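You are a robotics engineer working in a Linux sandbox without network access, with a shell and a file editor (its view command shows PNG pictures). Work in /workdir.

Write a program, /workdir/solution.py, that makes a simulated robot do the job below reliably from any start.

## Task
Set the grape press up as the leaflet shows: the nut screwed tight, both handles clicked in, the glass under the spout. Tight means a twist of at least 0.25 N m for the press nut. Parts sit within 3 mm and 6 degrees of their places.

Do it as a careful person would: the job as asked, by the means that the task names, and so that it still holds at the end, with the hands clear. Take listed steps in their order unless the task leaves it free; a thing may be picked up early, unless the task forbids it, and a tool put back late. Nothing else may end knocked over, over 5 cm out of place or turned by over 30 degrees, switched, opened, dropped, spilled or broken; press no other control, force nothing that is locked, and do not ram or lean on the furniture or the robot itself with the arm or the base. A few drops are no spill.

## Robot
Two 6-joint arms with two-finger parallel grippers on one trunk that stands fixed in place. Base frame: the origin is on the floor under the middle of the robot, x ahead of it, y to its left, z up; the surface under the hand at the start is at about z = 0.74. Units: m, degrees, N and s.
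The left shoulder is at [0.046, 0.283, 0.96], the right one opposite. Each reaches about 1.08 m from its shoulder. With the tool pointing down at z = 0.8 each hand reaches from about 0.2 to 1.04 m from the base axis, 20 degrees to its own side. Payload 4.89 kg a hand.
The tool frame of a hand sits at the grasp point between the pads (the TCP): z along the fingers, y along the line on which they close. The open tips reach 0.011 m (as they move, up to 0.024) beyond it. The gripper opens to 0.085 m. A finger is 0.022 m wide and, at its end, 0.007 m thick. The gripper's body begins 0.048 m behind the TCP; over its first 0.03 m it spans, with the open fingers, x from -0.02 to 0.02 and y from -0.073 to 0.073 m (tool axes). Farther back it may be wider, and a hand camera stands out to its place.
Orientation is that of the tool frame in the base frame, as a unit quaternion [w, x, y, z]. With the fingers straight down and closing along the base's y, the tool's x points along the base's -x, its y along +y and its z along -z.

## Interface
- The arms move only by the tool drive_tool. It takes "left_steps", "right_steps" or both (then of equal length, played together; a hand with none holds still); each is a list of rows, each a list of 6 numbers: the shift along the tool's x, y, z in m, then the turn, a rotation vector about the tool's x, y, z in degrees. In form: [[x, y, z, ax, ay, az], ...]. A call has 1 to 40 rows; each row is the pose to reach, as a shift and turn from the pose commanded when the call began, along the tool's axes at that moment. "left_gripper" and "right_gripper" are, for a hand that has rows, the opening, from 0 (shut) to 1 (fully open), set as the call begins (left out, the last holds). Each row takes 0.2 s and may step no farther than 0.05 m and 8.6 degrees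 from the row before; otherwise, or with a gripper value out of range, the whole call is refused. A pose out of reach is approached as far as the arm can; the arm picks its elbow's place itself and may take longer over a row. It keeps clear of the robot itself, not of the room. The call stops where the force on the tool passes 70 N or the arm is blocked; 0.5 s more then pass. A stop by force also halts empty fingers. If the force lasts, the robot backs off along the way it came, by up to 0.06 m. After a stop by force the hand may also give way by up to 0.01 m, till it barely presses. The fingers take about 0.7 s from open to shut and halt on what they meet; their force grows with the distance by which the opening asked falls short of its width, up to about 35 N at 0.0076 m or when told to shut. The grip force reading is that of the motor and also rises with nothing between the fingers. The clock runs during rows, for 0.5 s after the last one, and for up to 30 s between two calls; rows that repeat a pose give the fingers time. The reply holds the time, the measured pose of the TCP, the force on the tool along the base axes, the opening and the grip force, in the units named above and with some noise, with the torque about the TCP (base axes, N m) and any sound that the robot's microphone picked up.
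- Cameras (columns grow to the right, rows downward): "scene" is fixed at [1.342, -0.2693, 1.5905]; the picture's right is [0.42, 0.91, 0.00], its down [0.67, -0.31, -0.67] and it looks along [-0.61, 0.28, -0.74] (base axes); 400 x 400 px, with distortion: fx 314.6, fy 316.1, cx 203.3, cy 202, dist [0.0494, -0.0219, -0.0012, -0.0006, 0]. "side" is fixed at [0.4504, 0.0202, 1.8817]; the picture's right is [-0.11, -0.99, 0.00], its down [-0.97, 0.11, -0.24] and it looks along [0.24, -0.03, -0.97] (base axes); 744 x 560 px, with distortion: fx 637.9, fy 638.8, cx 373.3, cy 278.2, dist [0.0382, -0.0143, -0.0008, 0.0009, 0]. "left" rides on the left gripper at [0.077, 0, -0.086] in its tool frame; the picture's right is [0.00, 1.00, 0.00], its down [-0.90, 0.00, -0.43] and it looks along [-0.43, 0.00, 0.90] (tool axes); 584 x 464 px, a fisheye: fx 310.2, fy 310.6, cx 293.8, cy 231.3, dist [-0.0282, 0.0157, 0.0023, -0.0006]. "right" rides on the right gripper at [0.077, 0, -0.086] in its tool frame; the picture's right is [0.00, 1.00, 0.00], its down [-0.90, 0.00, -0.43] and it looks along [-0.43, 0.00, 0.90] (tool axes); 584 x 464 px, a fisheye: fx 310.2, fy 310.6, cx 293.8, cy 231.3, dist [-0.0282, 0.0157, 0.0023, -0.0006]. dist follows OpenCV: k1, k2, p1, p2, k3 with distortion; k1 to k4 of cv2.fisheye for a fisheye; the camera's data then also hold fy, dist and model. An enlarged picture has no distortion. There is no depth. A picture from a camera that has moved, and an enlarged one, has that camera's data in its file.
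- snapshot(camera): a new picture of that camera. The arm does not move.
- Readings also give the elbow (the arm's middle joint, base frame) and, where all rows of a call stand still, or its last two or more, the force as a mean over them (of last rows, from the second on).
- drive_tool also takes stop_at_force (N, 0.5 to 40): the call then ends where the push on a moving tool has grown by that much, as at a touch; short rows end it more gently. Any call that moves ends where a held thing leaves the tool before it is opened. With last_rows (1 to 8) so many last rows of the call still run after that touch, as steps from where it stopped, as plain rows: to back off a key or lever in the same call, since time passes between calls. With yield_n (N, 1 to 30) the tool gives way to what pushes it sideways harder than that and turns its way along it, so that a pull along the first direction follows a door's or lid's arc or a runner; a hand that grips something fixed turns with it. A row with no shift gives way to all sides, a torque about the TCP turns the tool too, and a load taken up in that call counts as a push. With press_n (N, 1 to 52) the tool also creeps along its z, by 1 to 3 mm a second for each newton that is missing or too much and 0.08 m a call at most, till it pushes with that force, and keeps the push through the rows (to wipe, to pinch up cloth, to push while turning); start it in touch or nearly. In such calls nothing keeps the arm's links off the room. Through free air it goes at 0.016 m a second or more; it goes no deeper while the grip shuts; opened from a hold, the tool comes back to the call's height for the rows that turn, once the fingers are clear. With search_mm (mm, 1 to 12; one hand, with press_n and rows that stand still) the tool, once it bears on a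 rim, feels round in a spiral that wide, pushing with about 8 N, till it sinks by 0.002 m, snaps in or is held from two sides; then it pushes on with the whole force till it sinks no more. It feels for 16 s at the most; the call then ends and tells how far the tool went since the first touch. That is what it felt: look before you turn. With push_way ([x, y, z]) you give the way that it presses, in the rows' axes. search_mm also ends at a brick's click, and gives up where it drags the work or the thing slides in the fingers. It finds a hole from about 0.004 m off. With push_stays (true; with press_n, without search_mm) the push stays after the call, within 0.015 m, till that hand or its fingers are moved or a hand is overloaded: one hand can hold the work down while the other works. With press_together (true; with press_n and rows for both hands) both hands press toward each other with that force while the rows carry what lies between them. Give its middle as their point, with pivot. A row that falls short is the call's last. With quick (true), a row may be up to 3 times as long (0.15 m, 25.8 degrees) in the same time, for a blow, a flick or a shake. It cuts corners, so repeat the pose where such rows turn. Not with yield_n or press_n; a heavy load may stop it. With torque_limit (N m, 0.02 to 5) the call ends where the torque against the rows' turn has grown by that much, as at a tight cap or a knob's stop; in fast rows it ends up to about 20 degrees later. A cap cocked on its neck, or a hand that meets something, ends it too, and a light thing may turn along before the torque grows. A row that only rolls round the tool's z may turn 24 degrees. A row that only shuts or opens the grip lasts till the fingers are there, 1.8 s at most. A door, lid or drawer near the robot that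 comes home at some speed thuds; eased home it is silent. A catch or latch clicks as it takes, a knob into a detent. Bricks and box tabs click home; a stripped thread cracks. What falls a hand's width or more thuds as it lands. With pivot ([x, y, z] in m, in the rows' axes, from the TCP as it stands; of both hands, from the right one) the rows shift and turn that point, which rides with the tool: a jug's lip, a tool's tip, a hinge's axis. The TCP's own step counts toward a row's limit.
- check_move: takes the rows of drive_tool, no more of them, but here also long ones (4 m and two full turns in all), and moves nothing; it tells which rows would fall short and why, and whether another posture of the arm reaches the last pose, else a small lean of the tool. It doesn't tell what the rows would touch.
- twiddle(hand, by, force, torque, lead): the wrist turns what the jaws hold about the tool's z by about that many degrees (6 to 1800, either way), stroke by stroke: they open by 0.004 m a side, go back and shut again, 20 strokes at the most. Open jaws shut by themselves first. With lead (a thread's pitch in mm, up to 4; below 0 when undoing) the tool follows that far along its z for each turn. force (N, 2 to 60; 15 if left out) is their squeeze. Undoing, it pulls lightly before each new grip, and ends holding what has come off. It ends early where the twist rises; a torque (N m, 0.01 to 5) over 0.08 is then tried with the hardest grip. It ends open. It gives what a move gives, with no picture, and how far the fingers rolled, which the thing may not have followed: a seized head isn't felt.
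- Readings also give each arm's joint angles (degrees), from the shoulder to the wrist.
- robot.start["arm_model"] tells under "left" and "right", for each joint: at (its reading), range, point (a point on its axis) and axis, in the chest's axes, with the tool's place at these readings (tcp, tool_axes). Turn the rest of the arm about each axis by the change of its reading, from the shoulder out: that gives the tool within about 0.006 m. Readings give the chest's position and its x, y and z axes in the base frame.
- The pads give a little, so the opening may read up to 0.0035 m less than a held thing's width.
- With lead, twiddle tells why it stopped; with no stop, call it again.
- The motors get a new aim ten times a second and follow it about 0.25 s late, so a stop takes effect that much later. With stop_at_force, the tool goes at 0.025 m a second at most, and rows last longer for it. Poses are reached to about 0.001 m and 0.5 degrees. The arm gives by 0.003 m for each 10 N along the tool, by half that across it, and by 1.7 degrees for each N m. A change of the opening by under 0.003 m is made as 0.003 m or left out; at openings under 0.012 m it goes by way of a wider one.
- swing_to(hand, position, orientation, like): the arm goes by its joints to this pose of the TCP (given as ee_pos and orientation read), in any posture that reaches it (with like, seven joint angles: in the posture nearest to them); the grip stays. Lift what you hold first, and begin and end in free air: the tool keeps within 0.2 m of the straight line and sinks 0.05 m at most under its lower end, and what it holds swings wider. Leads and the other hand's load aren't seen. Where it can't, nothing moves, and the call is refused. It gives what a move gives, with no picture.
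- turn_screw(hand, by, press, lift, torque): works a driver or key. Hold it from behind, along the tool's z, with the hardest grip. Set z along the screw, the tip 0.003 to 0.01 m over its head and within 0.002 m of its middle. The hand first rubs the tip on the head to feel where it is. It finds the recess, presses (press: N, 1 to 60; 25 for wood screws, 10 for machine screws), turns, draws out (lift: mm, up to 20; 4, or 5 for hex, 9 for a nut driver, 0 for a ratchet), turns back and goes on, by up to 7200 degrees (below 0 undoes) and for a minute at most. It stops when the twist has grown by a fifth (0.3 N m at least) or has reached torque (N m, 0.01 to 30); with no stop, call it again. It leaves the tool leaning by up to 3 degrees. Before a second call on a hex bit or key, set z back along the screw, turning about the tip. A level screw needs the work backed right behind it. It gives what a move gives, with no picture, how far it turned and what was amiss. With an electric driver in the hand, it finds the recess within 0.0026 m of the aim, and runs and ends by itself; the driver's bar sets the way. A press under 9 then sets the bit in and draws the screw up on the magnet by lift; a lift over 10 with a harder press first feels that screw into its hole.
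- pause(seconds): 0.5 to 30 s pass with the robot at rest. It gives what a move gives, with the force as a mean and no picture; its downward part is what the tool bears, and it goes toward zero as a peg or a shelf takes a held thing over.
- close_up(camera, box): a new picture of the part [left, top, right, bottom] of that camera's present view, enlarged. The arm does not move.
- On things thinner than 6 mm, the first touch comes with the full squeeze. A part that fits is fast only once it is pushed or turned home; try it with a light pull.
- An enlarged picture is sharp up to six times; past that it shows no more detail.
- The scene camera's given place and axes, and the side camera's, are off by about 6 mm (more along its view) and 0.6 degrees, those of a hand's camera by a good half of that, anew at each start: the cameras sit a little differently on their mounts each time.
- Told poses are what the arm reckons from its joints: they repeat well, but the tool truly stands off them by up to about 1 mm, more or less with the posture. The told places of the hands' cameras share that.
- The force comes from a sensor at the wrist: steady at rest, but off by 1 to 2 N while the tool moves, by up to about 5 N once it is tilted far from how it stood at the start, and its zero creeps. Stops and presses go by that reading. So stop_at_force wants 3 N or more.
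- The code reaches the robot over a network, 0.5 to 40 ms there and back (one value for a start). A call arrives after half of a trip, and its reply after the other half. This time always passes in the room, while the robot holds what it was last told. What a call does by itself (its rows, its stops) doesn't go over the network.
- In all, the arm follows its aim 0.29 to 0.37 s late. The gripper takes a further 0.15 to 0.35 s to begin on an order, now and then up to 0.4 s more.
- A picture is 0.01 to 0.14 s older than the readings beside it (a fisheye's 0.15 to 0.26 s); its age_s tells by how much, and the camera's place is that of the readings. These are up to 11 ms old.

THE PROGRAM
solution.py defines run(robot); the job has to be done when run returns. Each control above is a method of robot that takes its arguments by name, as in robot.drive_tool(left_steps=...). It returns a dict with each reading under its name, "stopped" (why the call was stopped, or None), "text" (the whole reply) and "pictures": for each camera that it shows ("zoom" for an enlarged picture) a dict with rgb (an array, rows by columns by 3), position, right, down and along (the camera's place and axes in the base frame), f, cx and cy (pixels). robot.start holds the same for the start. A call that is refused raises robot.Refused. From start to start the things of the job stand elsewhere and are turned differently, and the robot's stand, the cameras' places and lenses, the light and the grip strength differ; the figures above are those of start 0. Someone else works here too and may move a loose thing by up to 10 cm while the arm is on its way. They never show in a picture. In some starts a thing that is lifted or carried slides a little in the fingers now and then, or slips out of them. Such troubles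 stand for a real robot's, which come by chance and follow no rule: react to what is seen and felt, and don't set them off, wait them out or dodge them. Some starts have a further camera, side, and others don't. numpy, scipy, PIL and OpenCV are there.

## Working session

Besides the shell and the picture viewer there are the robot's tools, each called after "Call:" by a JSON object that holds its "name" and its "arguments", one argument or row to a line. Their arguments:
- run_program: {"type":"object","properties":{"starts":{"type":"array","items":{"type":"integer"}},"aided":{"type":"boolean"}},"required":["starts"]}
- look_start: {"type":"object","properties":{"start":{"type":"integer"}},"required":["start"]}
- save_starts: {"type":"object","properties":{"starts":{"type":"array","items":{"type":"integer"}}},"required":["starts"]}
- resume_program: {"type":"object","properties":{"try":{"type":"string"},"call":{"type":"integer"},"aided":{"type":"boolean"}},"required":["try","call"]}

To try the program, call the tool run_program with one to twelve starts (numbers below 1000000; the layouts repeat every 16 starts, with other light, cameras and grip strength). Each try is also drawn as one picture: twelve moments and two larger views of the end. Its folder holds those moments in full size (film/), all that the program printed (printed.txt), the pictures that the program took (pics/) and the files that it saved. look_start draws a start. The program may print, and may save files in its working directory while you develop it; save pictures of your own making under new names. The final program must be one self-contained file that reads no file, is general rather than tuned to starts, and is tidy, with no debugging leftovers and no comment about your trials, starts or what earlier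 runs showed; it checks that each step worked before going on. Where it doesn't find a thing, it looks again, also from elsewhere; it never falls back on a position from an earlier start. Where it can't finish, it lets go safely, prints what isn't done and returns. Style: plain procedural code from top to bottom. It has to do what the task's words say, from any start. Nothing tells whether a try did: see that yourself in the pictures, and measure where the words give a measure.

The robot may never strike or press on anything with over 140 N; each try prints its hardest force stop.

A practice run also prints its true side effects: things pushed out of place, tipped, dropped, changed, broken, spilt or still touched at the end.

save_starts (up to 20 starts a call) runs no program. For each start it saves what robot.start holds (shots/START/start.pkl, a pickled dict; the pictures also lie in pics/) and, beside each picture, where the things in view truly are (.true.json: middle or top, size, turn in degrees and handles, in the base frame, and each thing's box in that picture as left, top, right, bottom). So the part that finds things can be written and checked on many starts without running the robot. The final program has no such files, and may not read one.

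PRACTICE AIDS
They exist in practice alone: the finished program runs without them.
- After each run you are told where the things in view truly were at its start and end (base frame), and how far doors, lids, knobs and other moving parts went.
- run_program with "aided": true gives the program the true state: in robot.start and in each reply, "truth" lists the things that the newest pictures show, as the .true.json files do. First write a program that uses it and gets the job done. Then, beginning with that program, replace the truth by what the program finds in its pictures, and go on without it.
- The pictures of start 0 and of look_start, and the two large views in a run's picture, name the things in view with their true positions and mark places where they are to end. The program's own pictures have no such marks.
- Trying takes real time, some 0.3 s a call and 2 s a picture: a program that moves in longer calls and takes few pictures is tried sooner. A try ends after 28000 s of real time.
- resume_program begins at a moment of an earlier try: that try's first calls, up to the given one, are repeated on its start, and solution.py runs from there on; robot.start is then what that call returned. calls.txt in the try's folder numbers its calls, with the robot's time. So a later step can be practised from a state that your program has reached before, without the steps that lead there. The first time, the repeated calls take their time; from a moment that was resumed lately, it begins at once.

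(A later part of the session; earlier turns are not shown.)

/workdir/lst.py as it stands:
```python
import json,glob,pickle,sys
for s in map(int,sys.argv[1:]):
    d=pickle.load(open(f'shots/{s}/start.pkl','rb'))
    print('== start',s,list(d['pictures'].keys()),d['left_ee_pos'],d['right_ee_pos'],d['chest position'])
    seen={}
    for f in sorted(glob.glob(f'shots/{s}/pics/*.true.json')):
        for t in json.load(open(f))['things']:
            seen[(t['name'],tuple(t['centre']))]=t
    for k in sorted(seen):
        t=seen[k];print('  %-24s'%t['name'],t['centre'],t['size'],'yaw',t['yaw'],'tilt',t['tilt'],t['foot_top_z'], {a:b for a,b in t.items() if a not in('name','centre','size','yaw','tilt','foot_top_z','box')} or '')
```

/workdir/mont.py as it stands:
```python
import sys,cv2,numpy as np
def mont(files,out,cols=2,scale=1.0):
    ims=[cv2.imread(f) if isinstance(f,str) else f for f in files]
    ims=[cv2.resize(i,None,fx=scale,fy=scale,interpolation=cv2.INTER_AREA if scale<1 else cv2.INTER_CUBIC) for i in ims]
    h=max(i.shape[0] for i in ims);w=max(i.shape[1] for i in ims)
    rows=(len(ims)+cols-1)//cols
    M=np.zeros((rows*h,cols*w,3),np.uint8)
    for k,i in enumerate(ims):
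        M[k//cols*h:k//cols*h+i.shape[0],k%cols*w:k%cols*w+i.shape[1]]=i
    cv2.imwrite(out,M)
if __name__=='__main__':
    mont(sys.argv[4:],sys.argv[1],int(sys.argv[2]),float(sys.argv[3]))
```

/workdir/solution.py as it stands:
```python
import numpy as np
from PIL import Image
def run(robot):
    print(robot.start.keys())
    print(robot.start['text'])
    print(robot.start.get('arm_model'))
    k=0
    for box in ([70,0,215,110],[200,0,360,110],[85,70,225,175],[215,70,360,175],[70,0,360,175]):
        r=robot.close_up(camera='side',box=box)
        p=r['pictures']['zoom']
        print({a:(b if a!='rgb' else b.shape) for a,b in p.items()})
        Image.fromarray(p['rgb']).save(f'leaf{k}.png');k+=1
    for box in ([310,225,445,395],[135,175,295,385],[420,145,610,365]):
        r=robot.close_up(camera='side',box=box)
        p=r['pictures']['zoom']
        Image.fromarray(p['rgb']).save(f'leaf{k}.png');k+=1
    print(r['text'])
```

View /workdir/v/a.png

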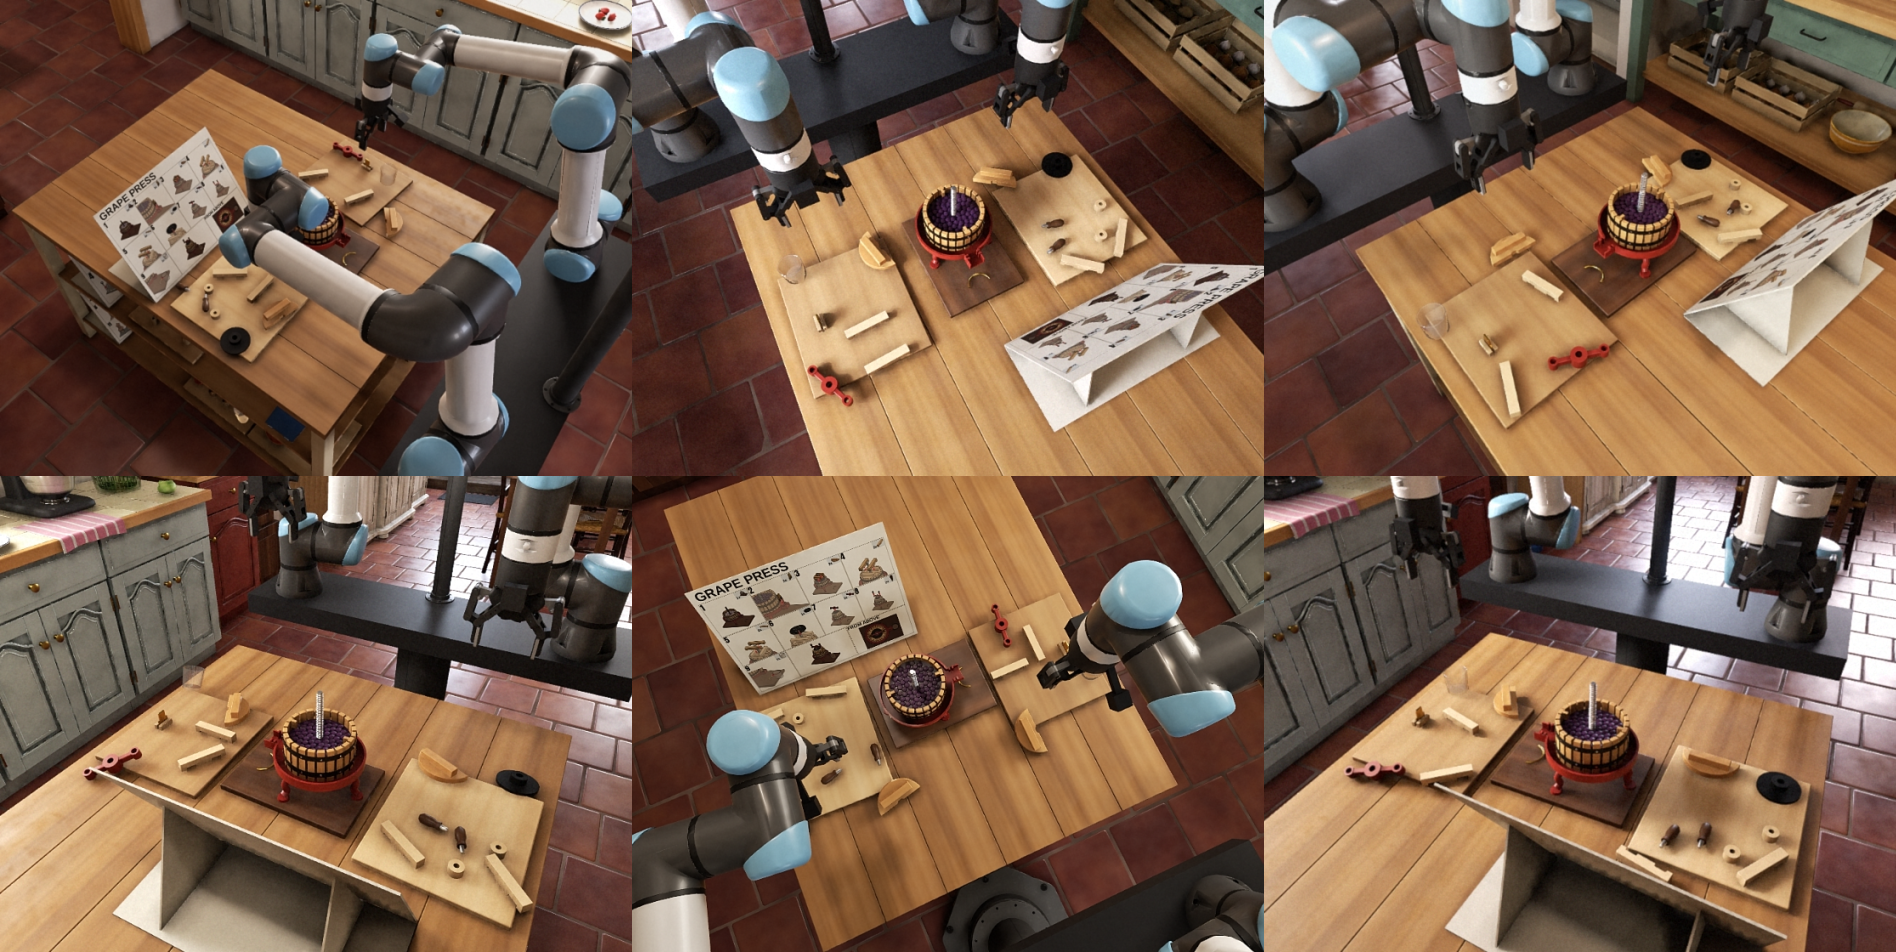

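View /workdir/v/c.png

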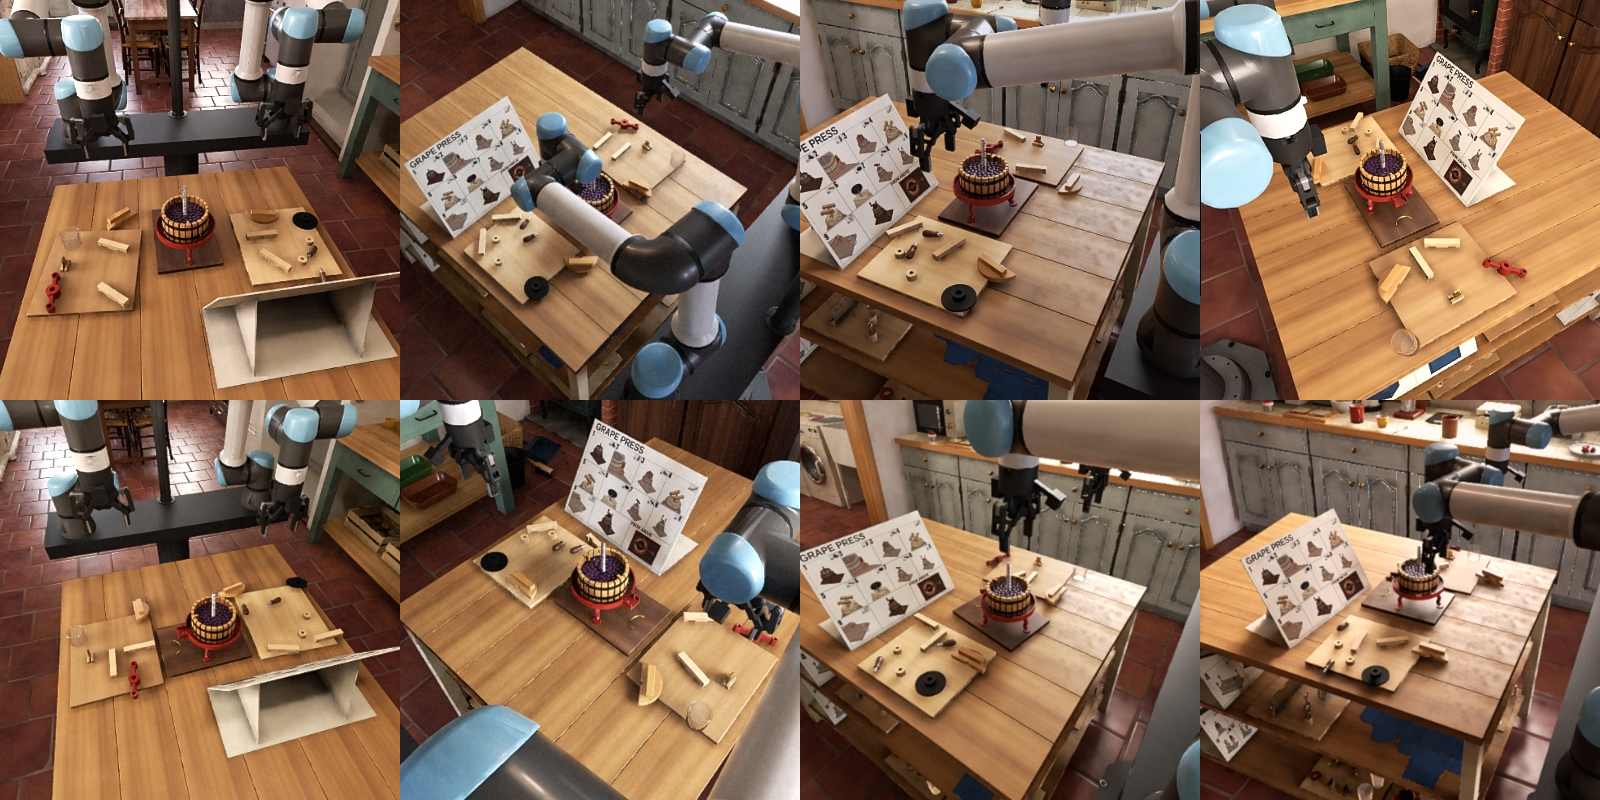

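```bash
cd /workdir
cat > x_base.py <<'EOF'
import numpy as np, cv2, pickle
from scipy.spatial.transform import Rotation as Rot
class S: pass
def rq(q): return Rot.from_quat([q[1],q[2],q[3],q[0]]).as_matrix()
def rz(a): return Rot.from_euler('z',a,degrees=True).as_matrix()
def ry(a): return Rot.from_euler('y',a,degrees=True).as_matrix()
def rx(a): return Rot.from_euler('x',a,degrees=True).as_matrix()
DOWN=np.diag([-1.,1,-1])
def pose(h): return np.array(S.r[h+'_ee_pos']),rq(S.r[h+'_orientation'])
def move(h,p,R=None,grip=None,step=0.04,ang=8,hold=1,**kw):
    p0,R0=pose(h)
    if R is None:R=R0
    d=R0.T@(np.array(p)-p0); w=Rot.from_matrix(R0.T@R).as_rotvec(degrees=True)
    n=int(max(1,np.ceil(max(np.linalg.norm(d)/step,np.linalg.norm(w)/ang))))
    rows=[list(d*k/n)+list(w*k/n) for k in range(1,n+1)]
    rows+=[rows[-1]]*hold
    a={h+'_steps':rows[:40]}
    if grip is not None:a[h+'_gripper']=grip
    S.r=S.robot.drive_tool(**a,**kw)
    p1,R1=pose(h)
    print('move',h,np.round(p,4),'err mm',np.round((p1-p)*1000,2),np.round(Rot.from_matrix(R1@R.T).as_rotvec(degrees=True),2),S.r['stopped'],S.r[h+'_wrist_force'],S.r[h+'_grip_width'],list(S.r['pictures']))
    return S.r
CAMP=np.array([0.077,0,-0.086]); CAMR=np.array([[0,1,0],[-0.9026,0,-0.4305],[-0.4305,0,0.9026]]).T
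def aim(target,dist,yaw,elev):
    """tool pose with camera looking at target from dist; yaw of tool, elev = angle of view from the vertical"""
    R=rz(yaw)@ry(-(elev-25.5))@DOWN
    al=R@CAMR[:,2]
    return np.array(target)-al*dist-R@CAMP,R
S.pics=[]
def shot(h,box=None,name=''):
    r=S.robot.snapshot(camera=h) if box is None else S.robot.close_up(camera=h,box=box)
    p=dict(list(r['pictures'].values())[0]); p['tool']=pose(h); p['name']=name;p['truth']=r.get('truth');p['hand']=h
    S.pics.append(p); return p
def dump():
    pickle.dump(S.pics,open('pics.pkl','wb'))
EOF
cat x_base.py > solution.py; cat >> solution.py <<'EOF'
import time
def run(robot):
    S.robot=robot;S.r=robot.start
    c=np.array([0.706,-0.013,0.85])
    t=time.time()
    move('right',[0.45,-0.42,1.15])
    for yaw,el,d in ((0,25,0.32),(-90,25,0.32),(90,25,.32),(0,0,0.36),(0,55,0.30),(-60,55,0.30),(-90,70,0.30)):
        p,R=aim(c-np.array([0.03,0,0]),d,yaw,el)
        move('left',p,R); print(S.r['left_joint angles'],time.time()-t)
        shot('left',name='press')
        q=shot('left',[172,130,412,330],name='press')
        print({a:(b if a!='rgb' else b.shape) for a,b in q.items() if a!='truth'},time.time()-t)
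    print(S.r['text'])
    move('left',[0.5,0.2,1.1],DOWN)
    dump()
EOF
```

```text
(no output)
```

Call:
{"name": "run_program", "arguments": {
  "starts": [0]
}}

```text
start 0: the program ran to its end; ended at 23 s after 23 calls; force stops 0; side effects: none; picture: runs/003_start0/film.png
truly, at the start (base frame, m): grape press middle [0.666, -0.011, 0.853], turned 177.0 degrees; half round board middle [0.611, 0.258, 0.759], turned 96.0 degrees; half round board middle [0.622, -0.211, 0.764], turned -40.0 degrees; notched block middle [0.823, 0.386, 0.761], turned 0.0 degrees; notched block middle [0.761, -0.249, 0.761], turned 66.0 degrees; notched block middle [0.819, 0.333, 0.761], turned -172.0 degrees; notched block middle [0.908, -0.163, 0.761], turned 131.0 degrees; thrust plate middle [0.635, 0.381, 0.761], turned -88.0 degrees; brass grate middle [0.78, -0.352, 0.771], turned -90.0 degrees; tasting glass middle [0.618, -0.375, 0.773], turned -168.0 degrees; press nut middle [0.857, -0.39, 0.764], turned -173.0 degrees; press handle middle [0.919, 0.285, 0.761], turned 116.0 degrees; press handle middle [0.88, 0.233, 0.761], turned 163.0 degrees; pale press parts board middle [0.785, 0.278, 0.754], turned -89.0 degrees; dark press parts board middle [0.78, -0.282, 0.752], turned -90.0 degrees
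truly, at the end (base frame, m): grape press middle [0.666, -0.011, 0.853], turned 177.0 degrees; half round board middle [0.611, 0.258, 0.759], turned 96.0 degrees; half round board middle [0.622, -0.211, 0.764], turned -40.0 degrees; notched block middle [0.823, 0.386, 0.761], turned 0.0 degrees; notched block middle [0.761, -0.249, 0.761], turned 66.0 degrees; notched block middle [0.819, 0.333, 0.761], turned -172.0 degrees; notched block middle [0.908, -0.163, 0.761], turned 131.0 degrees; thrust plate middle [0.635, 0.381, 0.761], turned -88.0 degrees; brass grate middle [0.78, -0.352, 0.771], turned -90.0 degrees; tasting glass middle [0.618, -0.375, 0.773], turned -168.0 degrees; press nut middle [0.857, -0.39, 0.764], turned -173.0 degrees; press handle middle [0.919, 0.285, 0.761], turned 116.0 degrees; press handle middle [0.88, 0.233, 0.761], turned 163.0 degrees
y([ 0.6748, -0.0295,  1.0536]), array([[ 0.93082268, -0.36528446,  0.01167908],
       [-0.36538437, -0.93082268,  0.00796256],
       [ 0.00796256, -0.01167908, -0.99990009]])), 'name': 'press', 'hand': 'left'} 14.477131843566895
move left [0.6078 0.1051 0.9851] err mm [ 0.59 -0.11 -0.24] [-0.35 -0.04 -0.17] None [-0.5, 1.4, 0.0] 0.085 []
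[8.7, 12.5, 0.0, 110.4, 142.5, 67.1, -47.4] 16.264512538909912
{'position': array([0.5542, 0.1996, 1.0205]), 'right': array([ 0.8671,  0.4981, -0.0029]), 'down': array([ 0.2856, -0.4924,  0.8221]), 'along': array([ 0.4081, -0.7137, -0.5693]), 'f': 684.4, 'cx': 296.7, 'cy': 295.3, 'age_s': 0.261, 'rgb': (584, 584, 3), 'tool': (array([0.6084, 0.105 , 0.9849]), array([[-0.43254321,  0.86754405,  0.24550702],
       [ 0.75202735,  0.49735424, -0.43254321],
       [-0.49735424, -0.00246564, -0.86754405]])), 'name': 'press', 'hand': 'left'} 18.517056465148926
move left [0.676  0.1537 0.9452] err mm [-0.4   0.29 -0.34] [ 0.04 -0.11 -0.04] None [-0.8, 2.7, 1.0] 0.085 []
[-3.5, 25.6, 0.0, 98.5, 120.7, 45.6, -94.9] 19.08779549598694
{'position': array([0.676 , 0.2688, 0.9517]), 'right': array([1.0e+00, 7.0e-04, 1.3e-03]), 'down': array([-9.000e-04, -3.418e-01,  9.398e-01]), 'along': array([ 0.001 , -0.9398, -0.3418]), 'f': 684.4, 'cx': 296.7, 'cy': 295.3, 'age_s': 0.241, 'rgb': (584, 584, 3), 'tool': (array([0.6756, 0.154 , 0.9449]), array([[ 1.84426926e-03,  9.99998000e-01,  7.74113021e-04],
       [ 7.13732205e-01, -7.74113021e-04, -7.00418261e-01],
       [-7.00416261e-01,  1.84426926e-03, -7.13732205e-01]])), 'name': 'press', 'hand': 'left'} 21.268483877182007
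time: 19.5
left_ee_pos: [0.6756, 0.154, 0.9449]
left_orientation: [0.268, 0.655, 0.654, -0.267]
left_wrist_force: [-0.8, 2.7, 1.0]
left_torque: [-0.12, -0.06, 0.1]
left_grip_width: 0.085
left_gripper_force: 0.1
left_joint angles: [-3.5, 25.6, 0.0, 98.5, 120.7, 45.6, -94.9]
left_elbow: [0.244, 0.4241, 1.3431]
right_ee_pos: [0.4503, -0.4199, 1.1503]
right_orientation: [0.0, 0.0, 1.0, 0.0]
right_wrist_force: [0.1, 0.5, -0.2]
right_torque: [-0.06, 0.01, 0.0]
right_grip_width: 0.085
right_gripper_force: 0.0
right_joint angles: [-20.1, -17.1, 0.0, 103.3, 86.2, 90.0, -20.1]
right_elbow: [-0.0549, -0.3712, 1.366]
left joints allow a turn about the tool's z of: [80.0, -270.0]
chest position: [0.0, 0.0, 0.9599]
chest axes: [[1.0, 0.0, 0.0001], [0.0, 1.0, 0.0], [-0.0001, 0.0, 1.0]]
move left [0.5 0.2 1.1] err mm [ 0.3 -0.7  1.2] [ 0.11  0.11 -0.11] None [-0.2, -0.5, -0.2] 0.085 []
```

```bash
cd /workdir; grep -a ^move runs/003_start0/printed.txt; ls runs/003_start0/pics | grep png | tr '\n' ' '; python3 mont.py v/a.png 3 1 runs/003_start0/pics/*zoom.png
```

```text
move right [ 0.45 -0.42  1.15] err mm [0.1 0.  0.3] [0.11 0.   0.  ] None [-0.1, 0.6, -0.4] 0.085 []
move left [ 0.617  -0.013   1.0534] err mm [-0.41 -0.2  -0.45] [-0.11 -0.04  0.  ] None [-0.4, -0.3, 0.0] 0.085 []
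move left [0.676  0.046  1.0534] err mm [0.1  0.71 0.25] [ 0.07  0.08 -0.16] None [0.0, -0.5, -0.1] 0.085 []
move left [ 0.676  -0.072   1.0534] err mm [-0.3  44.19 -0.05] [ 0.18 -0.13 68.55] None [0.1, 0.7, 0.4] 0.085 []
move left [ 0.7085 -0.013   1.0992] err mm [-33.28 -15.9  -45.73] [ 34.46  -6.8  155.21] None [0.3, 0.5, 0.0] 0.085 []
move left [ 0.5396 -0.013   0.9851] err mm [135.18 -16.5   68.46] [-41.26   6.88 153.54] None [0.1, -0.4, 0.1] 0.085 []
move left [0.6078 0.1051 0.9851] err mm [ 0.59 -0.11 -0.24] [-0.35 -0.04 -0.17] None [-0.5, 1.4, 0.0] 0.085 []
move left [0.676  0.1537 0.9452] err mm [-0.4   0.29 -0.34] [ 0.04 -0.11 -0.04] None [-0.8, 2.7, 1.0] 0.085 []
move left [0.5 0.2 1.1] err mm [ 0.3 -0.7  1.2] [ 0.11  0.11 -0.11] None [-0.2, -0.5, -0.2] 0.085 []
000_left.png 000_right.png 000_scene.png 000_side.png 003_left.png 004_zoom.png 007_left.png 008_zoom.png 010_left.png 011_zoom.png 013_left.png 014_zoom.png 017_left.png 018_zoom.png 020_left.png 021_zoom.png 024_left.png 025_zoom.png 
```

View /workdir/v/a.png

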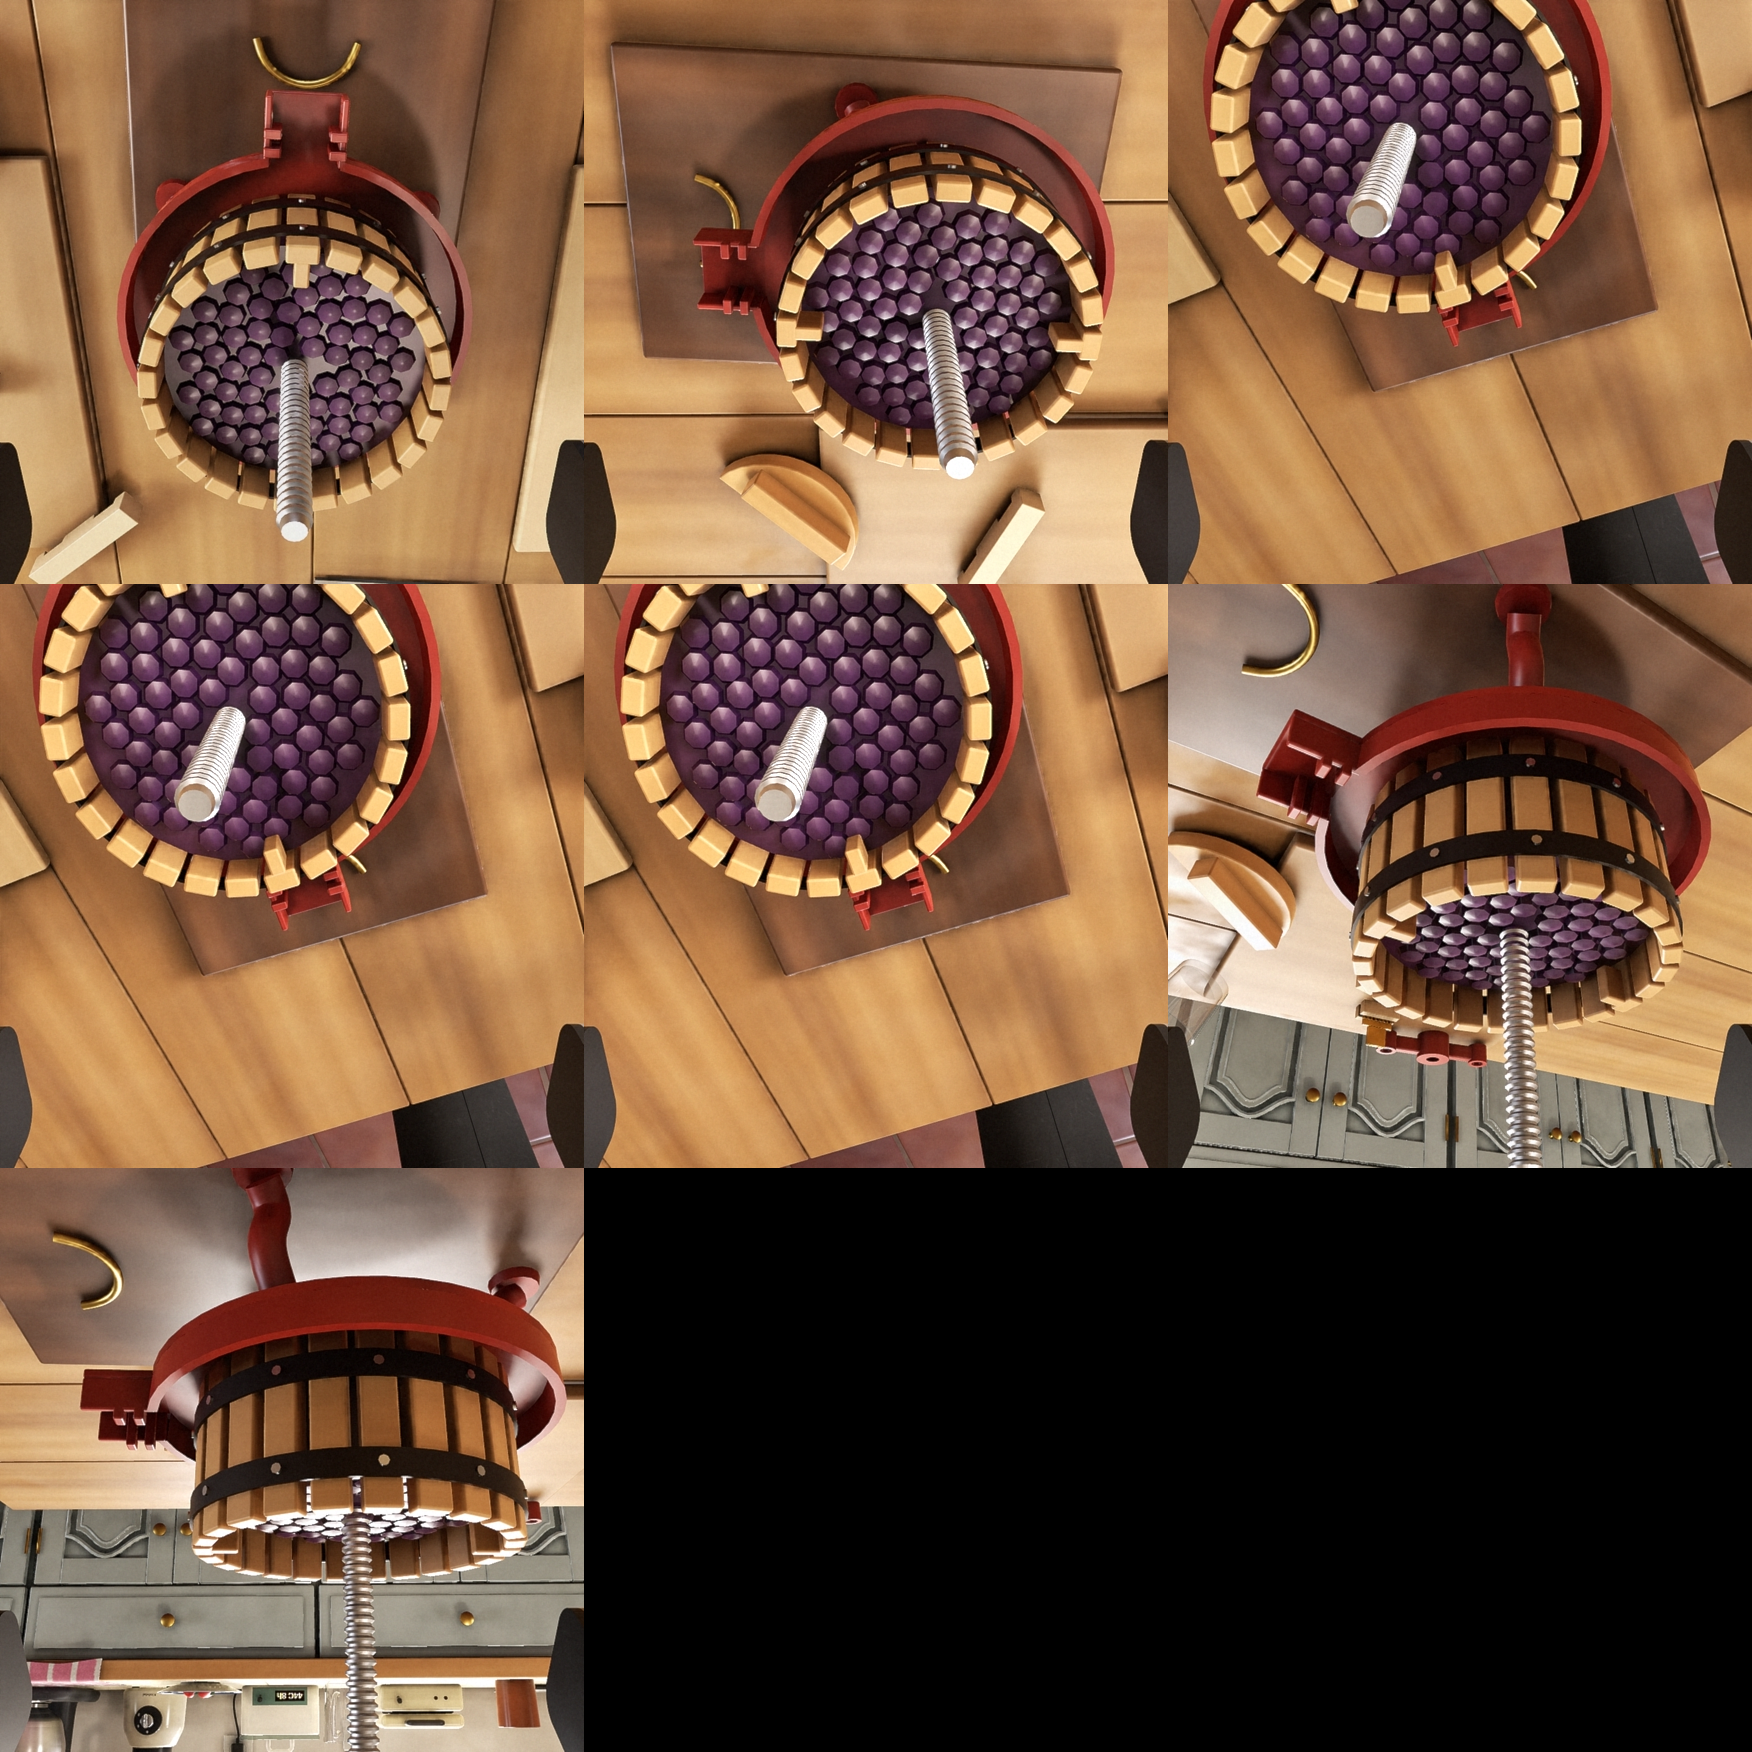

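```bash
cd /workdir; python3 - <<'EOF'
s=open('x_base.py').read()
old=s[s.index("def move("):s.index("CAMP=")]
new='''def split(R):
    """R = tilt * rz(yaw) * DOWN"""
    z=-R[:,2]; ax=np.cross([0,0,1],z); n=np.linalg.norm(ax)
    t=ax/n*np.arctan2(n,z[2]) if n>1e-9 else np.zeros(3)
    M=Rot.from_rotvec(-t).as_matrix()@R@DOWN
    return np.degrees(np.arctan2(M[1,0],M[0,0])),t
def move(h,p,R=None,grip=None,step=0.04,ang=7.5,hold=1,quiet=False,**kw):
    p0,R0=pose(h); p=np.array(p,float)
    if R is None:R=R0
    y0,t0=split(R0);y1,t1=split(R)
    n=int(max(1,np.ceil(max(np.linalg.norm(p-p0)/step,np.hypot(y1-y0,np.degrees(np.linalg.norm(t1-t0)))/ang))))
    rows=[]
    for k in range(1,n+1):
        s=k/n; Rk=Rot.from_rotvec(t0+(t1-t0)*s).as_matrix()@rz(y0+(y1-y0)*s)@DOWN
        rows.append([float(v) for v in list(R0.T@(p-p0)*s)+list(Rot.from_matrix(R0.T@Rk).as_rotvec(degrees=True))])
    if n>20 and abs(y1-y0)>150:
        Rk=Rot.from_rotvec((t0+t1)/2).as_matrix()@rz((y0+y1)/2)@DOWN
        move(h,(p+p0)/2,Rk,grip,step,ang,0,True);return move(h,p,R,grip,step,ang,hold,quiet,**kw)
    rows+=[rows[-1]]*hold
    a={h+'_steps':rows[:40]}
    if grip is not None:a[h+'_gripper']=grip
    S.r=S.robot.drive_tool(**a,**kw)
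    p1,R1=pose(h)
    if not quiet:print('move',h,np.round(p,4),'err mm',np.round((p1-p)*1000,2),np.round(Rot.from_matrix(R1@R.T).as_rotvec(degrees=True),2),S.r['stopped'],S.r[h+'_wrist_force'],S.r[h+'_grip_width'])
    return S.r
'''
open('x_base.py','w').write(s.replace(old,new))
EOF
cat x_base.py > solution.py; cat >> solution.py <<'EOF'
def view(h,name,c,size,yaw,el,d):
    p,R=aim(c,d,yaw,el)
    q,_=pose(h)
    move(h,[q[0],q[1],max(q[2],1.02)],quiet=True,hold=0)
    move(h,[p[0],p[1],max(p[2],1.02)],R,quiet=True,hold=0)
    move(h,p,R,hold=2)
    w=310*np.arctan(size/2/d)
    shot(h,[294-w,231-w,294+w,231+w],name=name)
def run(robot):
    S.robot=robot;S.r=robot.start
    move('left',[0.45,0.42,1.15])
    h='right'
    c=np.array([0.706,-0.013,0.86])
    for yaw,el,d in ((0,25,0.34),(90,25,0.34),(-90,20,.34),(0,0,0.36),(130,25,.34),(0,55,0.32),(60,55,0.32),(90,80,0.30)):
        view(h,'press',c-[0.025,0,0],0.3,yaw,el,d)
    for yaw,el,d in ((0,25,0.25),(0,60,0.22),(90,45,0.25),(60,60,0.22),(0,0,0.3),(90,80,0.25)):
        view(h,'spout',[0.61,-0.008,0.82],0.09,yaw,el,d)
    for yaw,el,d in ((0,25,0.22),(90,60,0.22),(-90,25,0.22),(0,55,0.22),(45,50,0.22)):
        view(h,'grate',[0.78,-0.352,0.771],0.075,yaw,el,d)
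    for yaw,el,d in ((0,10,0.24),(90,60,0.24),(-90,25,0.24),(0,50,0.24)):
        view(h,'nut',[0.857,-0.39,0.764],0.14,yaw,el,d)
    for yaw,el,d in ((66-90,10,0.24),(66-90,62,0.24),(66,40,0.24),(-100,30,0.24)):
        view(h,'block',[0.761,-0.249,0.761],0.125,yaw,el,d)
    for yaw,el,d in ((50,10,0.24),(50,55,0.24),(-40,45,0.24),(-130,25,0.24)):
        view(h,'half',[0.622,-0.211,0.764],0.14,yaw,el,d)
    for yaw,el,d in ((0,10,0.24),(90,50,0.24),(0,45,0.24),(-90,25,0.24)):
        view(h,'glass',[0.618,-0.375,0.773],0.11,yaw,el,d)
    move(h,[0.5,-0.42,1.1],DOWN)
    h='left'
    for yaw,el,d in ((0,25,0.34),(-90,25,0.34),(90,20,.34),(0,0,0.36),(-130,25,.34),(0,55,0.32),(-60,55,0.32),(-90,80,0.30)):
        view(h,'press',c-[0.025,0,0],0.3,yaw,el,d)
    for yaw,el,d in ((0,10,0.24),(-90,50,0.24),(0,50,0.24),(90,25,0.24)):
        view(h,'plate',[0.635,0.381,0.761],0.11,yaw,el,d)
    for yaw,el,d in ((0,10,0.24),(0,55,0.24),(-90,45,0.24),(90,25,0.24)):
        view(h,'half',[0.611,0.258,0.759],0.14,yaw,el,d)
    for yaw,el,d in ((0,25,0.26),(0,50,0.26),(-60,40,0.26),(60,40,0.26)):
        view(h,'handle',[0.88,0.233,0.761],0.085,yaw,el,d)
        view(h,'stand',[0.87,0.32,0.761],0.13,yaw,el,d)
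    for yaw,el,d in ((0,45,0.55),(-40,45,0.5),(35,45,0.5)):
        view(h,'leaflet',[1.0,0.24,0.84],0.6,yaw,el,d)
    move(h,[0.5,0.3,1.1],DOWN)
    dump()
EOF
```

```text
(no output)
```

Call:
{"name": "run_program", "arguments": {
  "starts": [0],
  "aided": true
}}

```text
start 0: the program ran to its end; ended at 388 s after 259 calls; force stops 0; side effects: none; picture: runs/004_start0/film.png
truly, at the start (base frame, m): grape press middle [0.666, -0.011, 0.853], turned 177.0 degrees; half round board middle [0.611, 0.258, 0.759], turned 96.0 degrees; half round board middle [0.622, -0.211, 0.764], turned -40.0 degrees; notched block middle [0.823, 0.386, 0.761], turned 0.0 degrees; notched block middle [0.761, -0.249, 0.761], turned 66.0 degrees; notched block middle [0.819, 0.333, 0.761], turned -172.0 degrees; notched block middle [0.908, -0.163, 0.761], turned 131.0 degrees; thrust plate middle [0.635, 0.381, 0.761], turned -88.0 degrees; brass grate middle [0.78, -0.352, 0.771], turned -90.0 degrees; tasting glass middle [0.618, -0.375, 0.773], turned -168.0 degrees; press nut middle [0.857, -0.39, 0.764], turned -173.0 degrees; press handle middle [0.919, 0.285, 0.761], turned 116.0 degrees; press handle middle [0.88, 0.233, 0.761], turned 163.0 degrees; pale press parts board middle [0.785, 0.278, 0.754], turned -89.0 degrees; dark press parts board middle [0.78, -0.282, 0.752], turned -90.0 degrees
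truly, at the end (base frame, m): grape press middle [0.666, -0.011, 0.853], turned 177.0 degrees; half round board middle [0.611, 0.258, 0.759], turned 96.0 degrees; half round board middle [0.622, -0.211, 0.764], turned -40.0 degrees; notched block middle [0.823, 0.386, 0.761], turned 0.0 degrees; notched block middle [0.761, -0.249, 0.761], turned 66.0 degrees; notched block middle [0.819, 0.333, 0.761], turned -172.0 degrees; notched block middle [0.908, -0.163, 0.761], turned 131.0 degrees; thrust plate middle [0.635, 0.381, 0.761], turned -88.0 degrees; brass grate middle [0.78, -0.352, 0.771], turned -90.0 degrees; tasting glass middle [0.618, -0.375, 0.773], turned -168.0 degrees; press nut middle [0.857, -0.39, 0.764], turned -173.0 degrees; press handle middle [0.919, 0.285, 0.761], turned 116.0 degrees; press handle middle [0.88, 0.233, 0.761], turned 163.0 degrees
39  0.07  0.05] None [0.3, -0.2, 0.6] 0.085
move left [ 0.5282 -0.013   1.0066] err mm [-0.34  0.   -0.32] [ 0.19 -0.05  0.17] None [-0.1, -0.3, 0.5] 0.085
move left [0.6046 0.1193 1.0066] err mm [-0.42 -0.9  -0.52] [-0.24  0.22  0.  ] None [0.3, 0.6, 0.6] 0.085
move left [0.681  0.1677 0.9248] err mm [-0.3  -0.92 -0.65] [0.14 0.22 0.07] None [-0.1, 2.4, 1.3] 0.085
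move left [0.6445 0.381  0.8939] err mm [-0.54 -0.4  -0.21] [-0.11  0.01  0.02] None [0.4, -1.1, 0.6] 0.085
move left [0.635  0.4591 0.8689] err mm [-0.3   0.48 -0.15] [0.   0.19 0.12] None [-0.2, 0.9, 0.9] 0.085
move left [0.5569 0.381  0.8689] err mm [ 0.72 -0.2   0.15] [ 0.05 -0.21 -0.22] None [0.6, -0.3, 0.9] 0.085
move left [0.635  0.3558 0.8918] err mm [0.   0.38 0.55] [ 0.09  0.08 -0.16] None [0.1, -0.4, 0.6] 0.085
move left [0.6205 0.258  0.8919] err mm [-0.04  0.    0.19] [-0.18 -0.1   0.37] None [0.6, -0.8, 0.7] 0.085
move left [0.5238 0.258  0.8597] err mm [ 0.13 -0.6  -0.13] [ 0.03  0.07 -0.11] None [-0.7, -1.0, 0.2] 0.085
move left [0.611  0.3264 0.8733] err mm [ 0.6  -0.11 -0.25] [-0.04 -0.   -0.  ] None [-0.1, 1.0, 0.2] 0.085
move left [0.611  0.2328 0.8898] err mm [ 0.2  -0.52  0.55] [ 0.01  0.16 -0.  ] None [0.5, -0.8, 0.5] 0.085
move left [0.8464 0.233  0.91  ] err mm [-0.17  0.2   0.32] [-0.   -0.16 -0.11] None [-0.3, -1.0, 0.5] 0.085
move left [0.8364 0.32   0.91  ] err mm [ 0.03 -0.2   0.32] [-0.12 -0.04 -0.23] None [-0.1, -0.8, 0.4] 0.085
move left [0.7866 0.233  0.8818] err mm [ 0.44 -0.1  -0.2 ] [-0.11 -0.1  -0.02] None [-0.1, -0.2, 0.6] 0.085
move left [0.7766 0.32   0.8818] err mm [0.24 0.3  0.6 ] [0.29 0.13 0.3 ] None [0.0, -0.2, 0.0] 0.085
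move left [0.8445 0.2945 0.8962] err mm [ 0.72  0.98 -0.29] [-0.13 -0.02 -0.01] None [-0.2, 0.0, 0.5] 0.085
move left [0.8345 0.3815 0.8962] err mm [-0.08  0.88 -0.39] [ 0.39 -0.06 -0.07] None [-0.3, 0.4, 0.0] 0.085
move left [0.8445 0.1715 0.8962] err mm [0.22 0.52 0.31] [0.17 0.14 0.03] None [0.5, -1.8, 0.0] 0.085
move left [0.8345 0.2585 0.8962] err mm [ 0.22 -0.08  0.71] [ 0.08 -0.18  0.09] None [0.9, -2.0, 0.0] 0.085
move left [0.7124 0.24   1.1736] err mm [ 1.01 -0.2   0.05] [0.11 0.16 0.02] None [0.0, -1.0, 0.4] 0.085
move left [0.8068 0.4021 1.1382] err mm [ 0.54 -0.65 -0.2 ] [-0.24  0.1   0.07] None [0.2, -0.2, 0.1] 0.085
move left [0.7934 0.0953 1.1382] err mm [-0.06 -0.21  0.1 ] [ 0.16 -0.01 -0.13] None [0.1, -1.7, 0.8] 0.085
move left [0.5 0.3 1.1] err mm [ 0.6  0.2 -1.6] [-0.34  0.11 -0.23] None [-0.3, -1.3, 0.5] 0.085
```

```bash
cd /workdir; python3 - <<'EOF'
import pickle,cv2,numpy as np
from mont import mont
P=pickle.load(open('runs/004_start0/pics.pkl','rb'))
from collections import defaultdict
g=defaultdict(list)
for i,p in enumerate(P):
    im=cv2.cvtColor(p['rgb'],cv2.COLOR_RGB2BGR)[::-1,::-1].copy()
    cv2.putText(im,str(i),(5,25),0,0.8,(0,255,0),2)
    g[p['name']].append(im)
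for k,v in g.items(): print(k,len(v))
mont(g['spout'],'v/a.png',3)
mont(g['grate']+g['nut'],'v/b.png',3)
mont(g['block']+g['half'],'v/c.png',4,0.8)
mont(g['glass']+g['plate'],'v/d.png',4,0.8)
mont(g['handle']+g['stand']+g['leaflet'],'v/e.png',4,0.8)
EOF
```

```text
press 16
spout 6
grate 5
nut 4
block 4
half 8
glass 4
plate 4
handle 4
stand 4
leaflet 3
```

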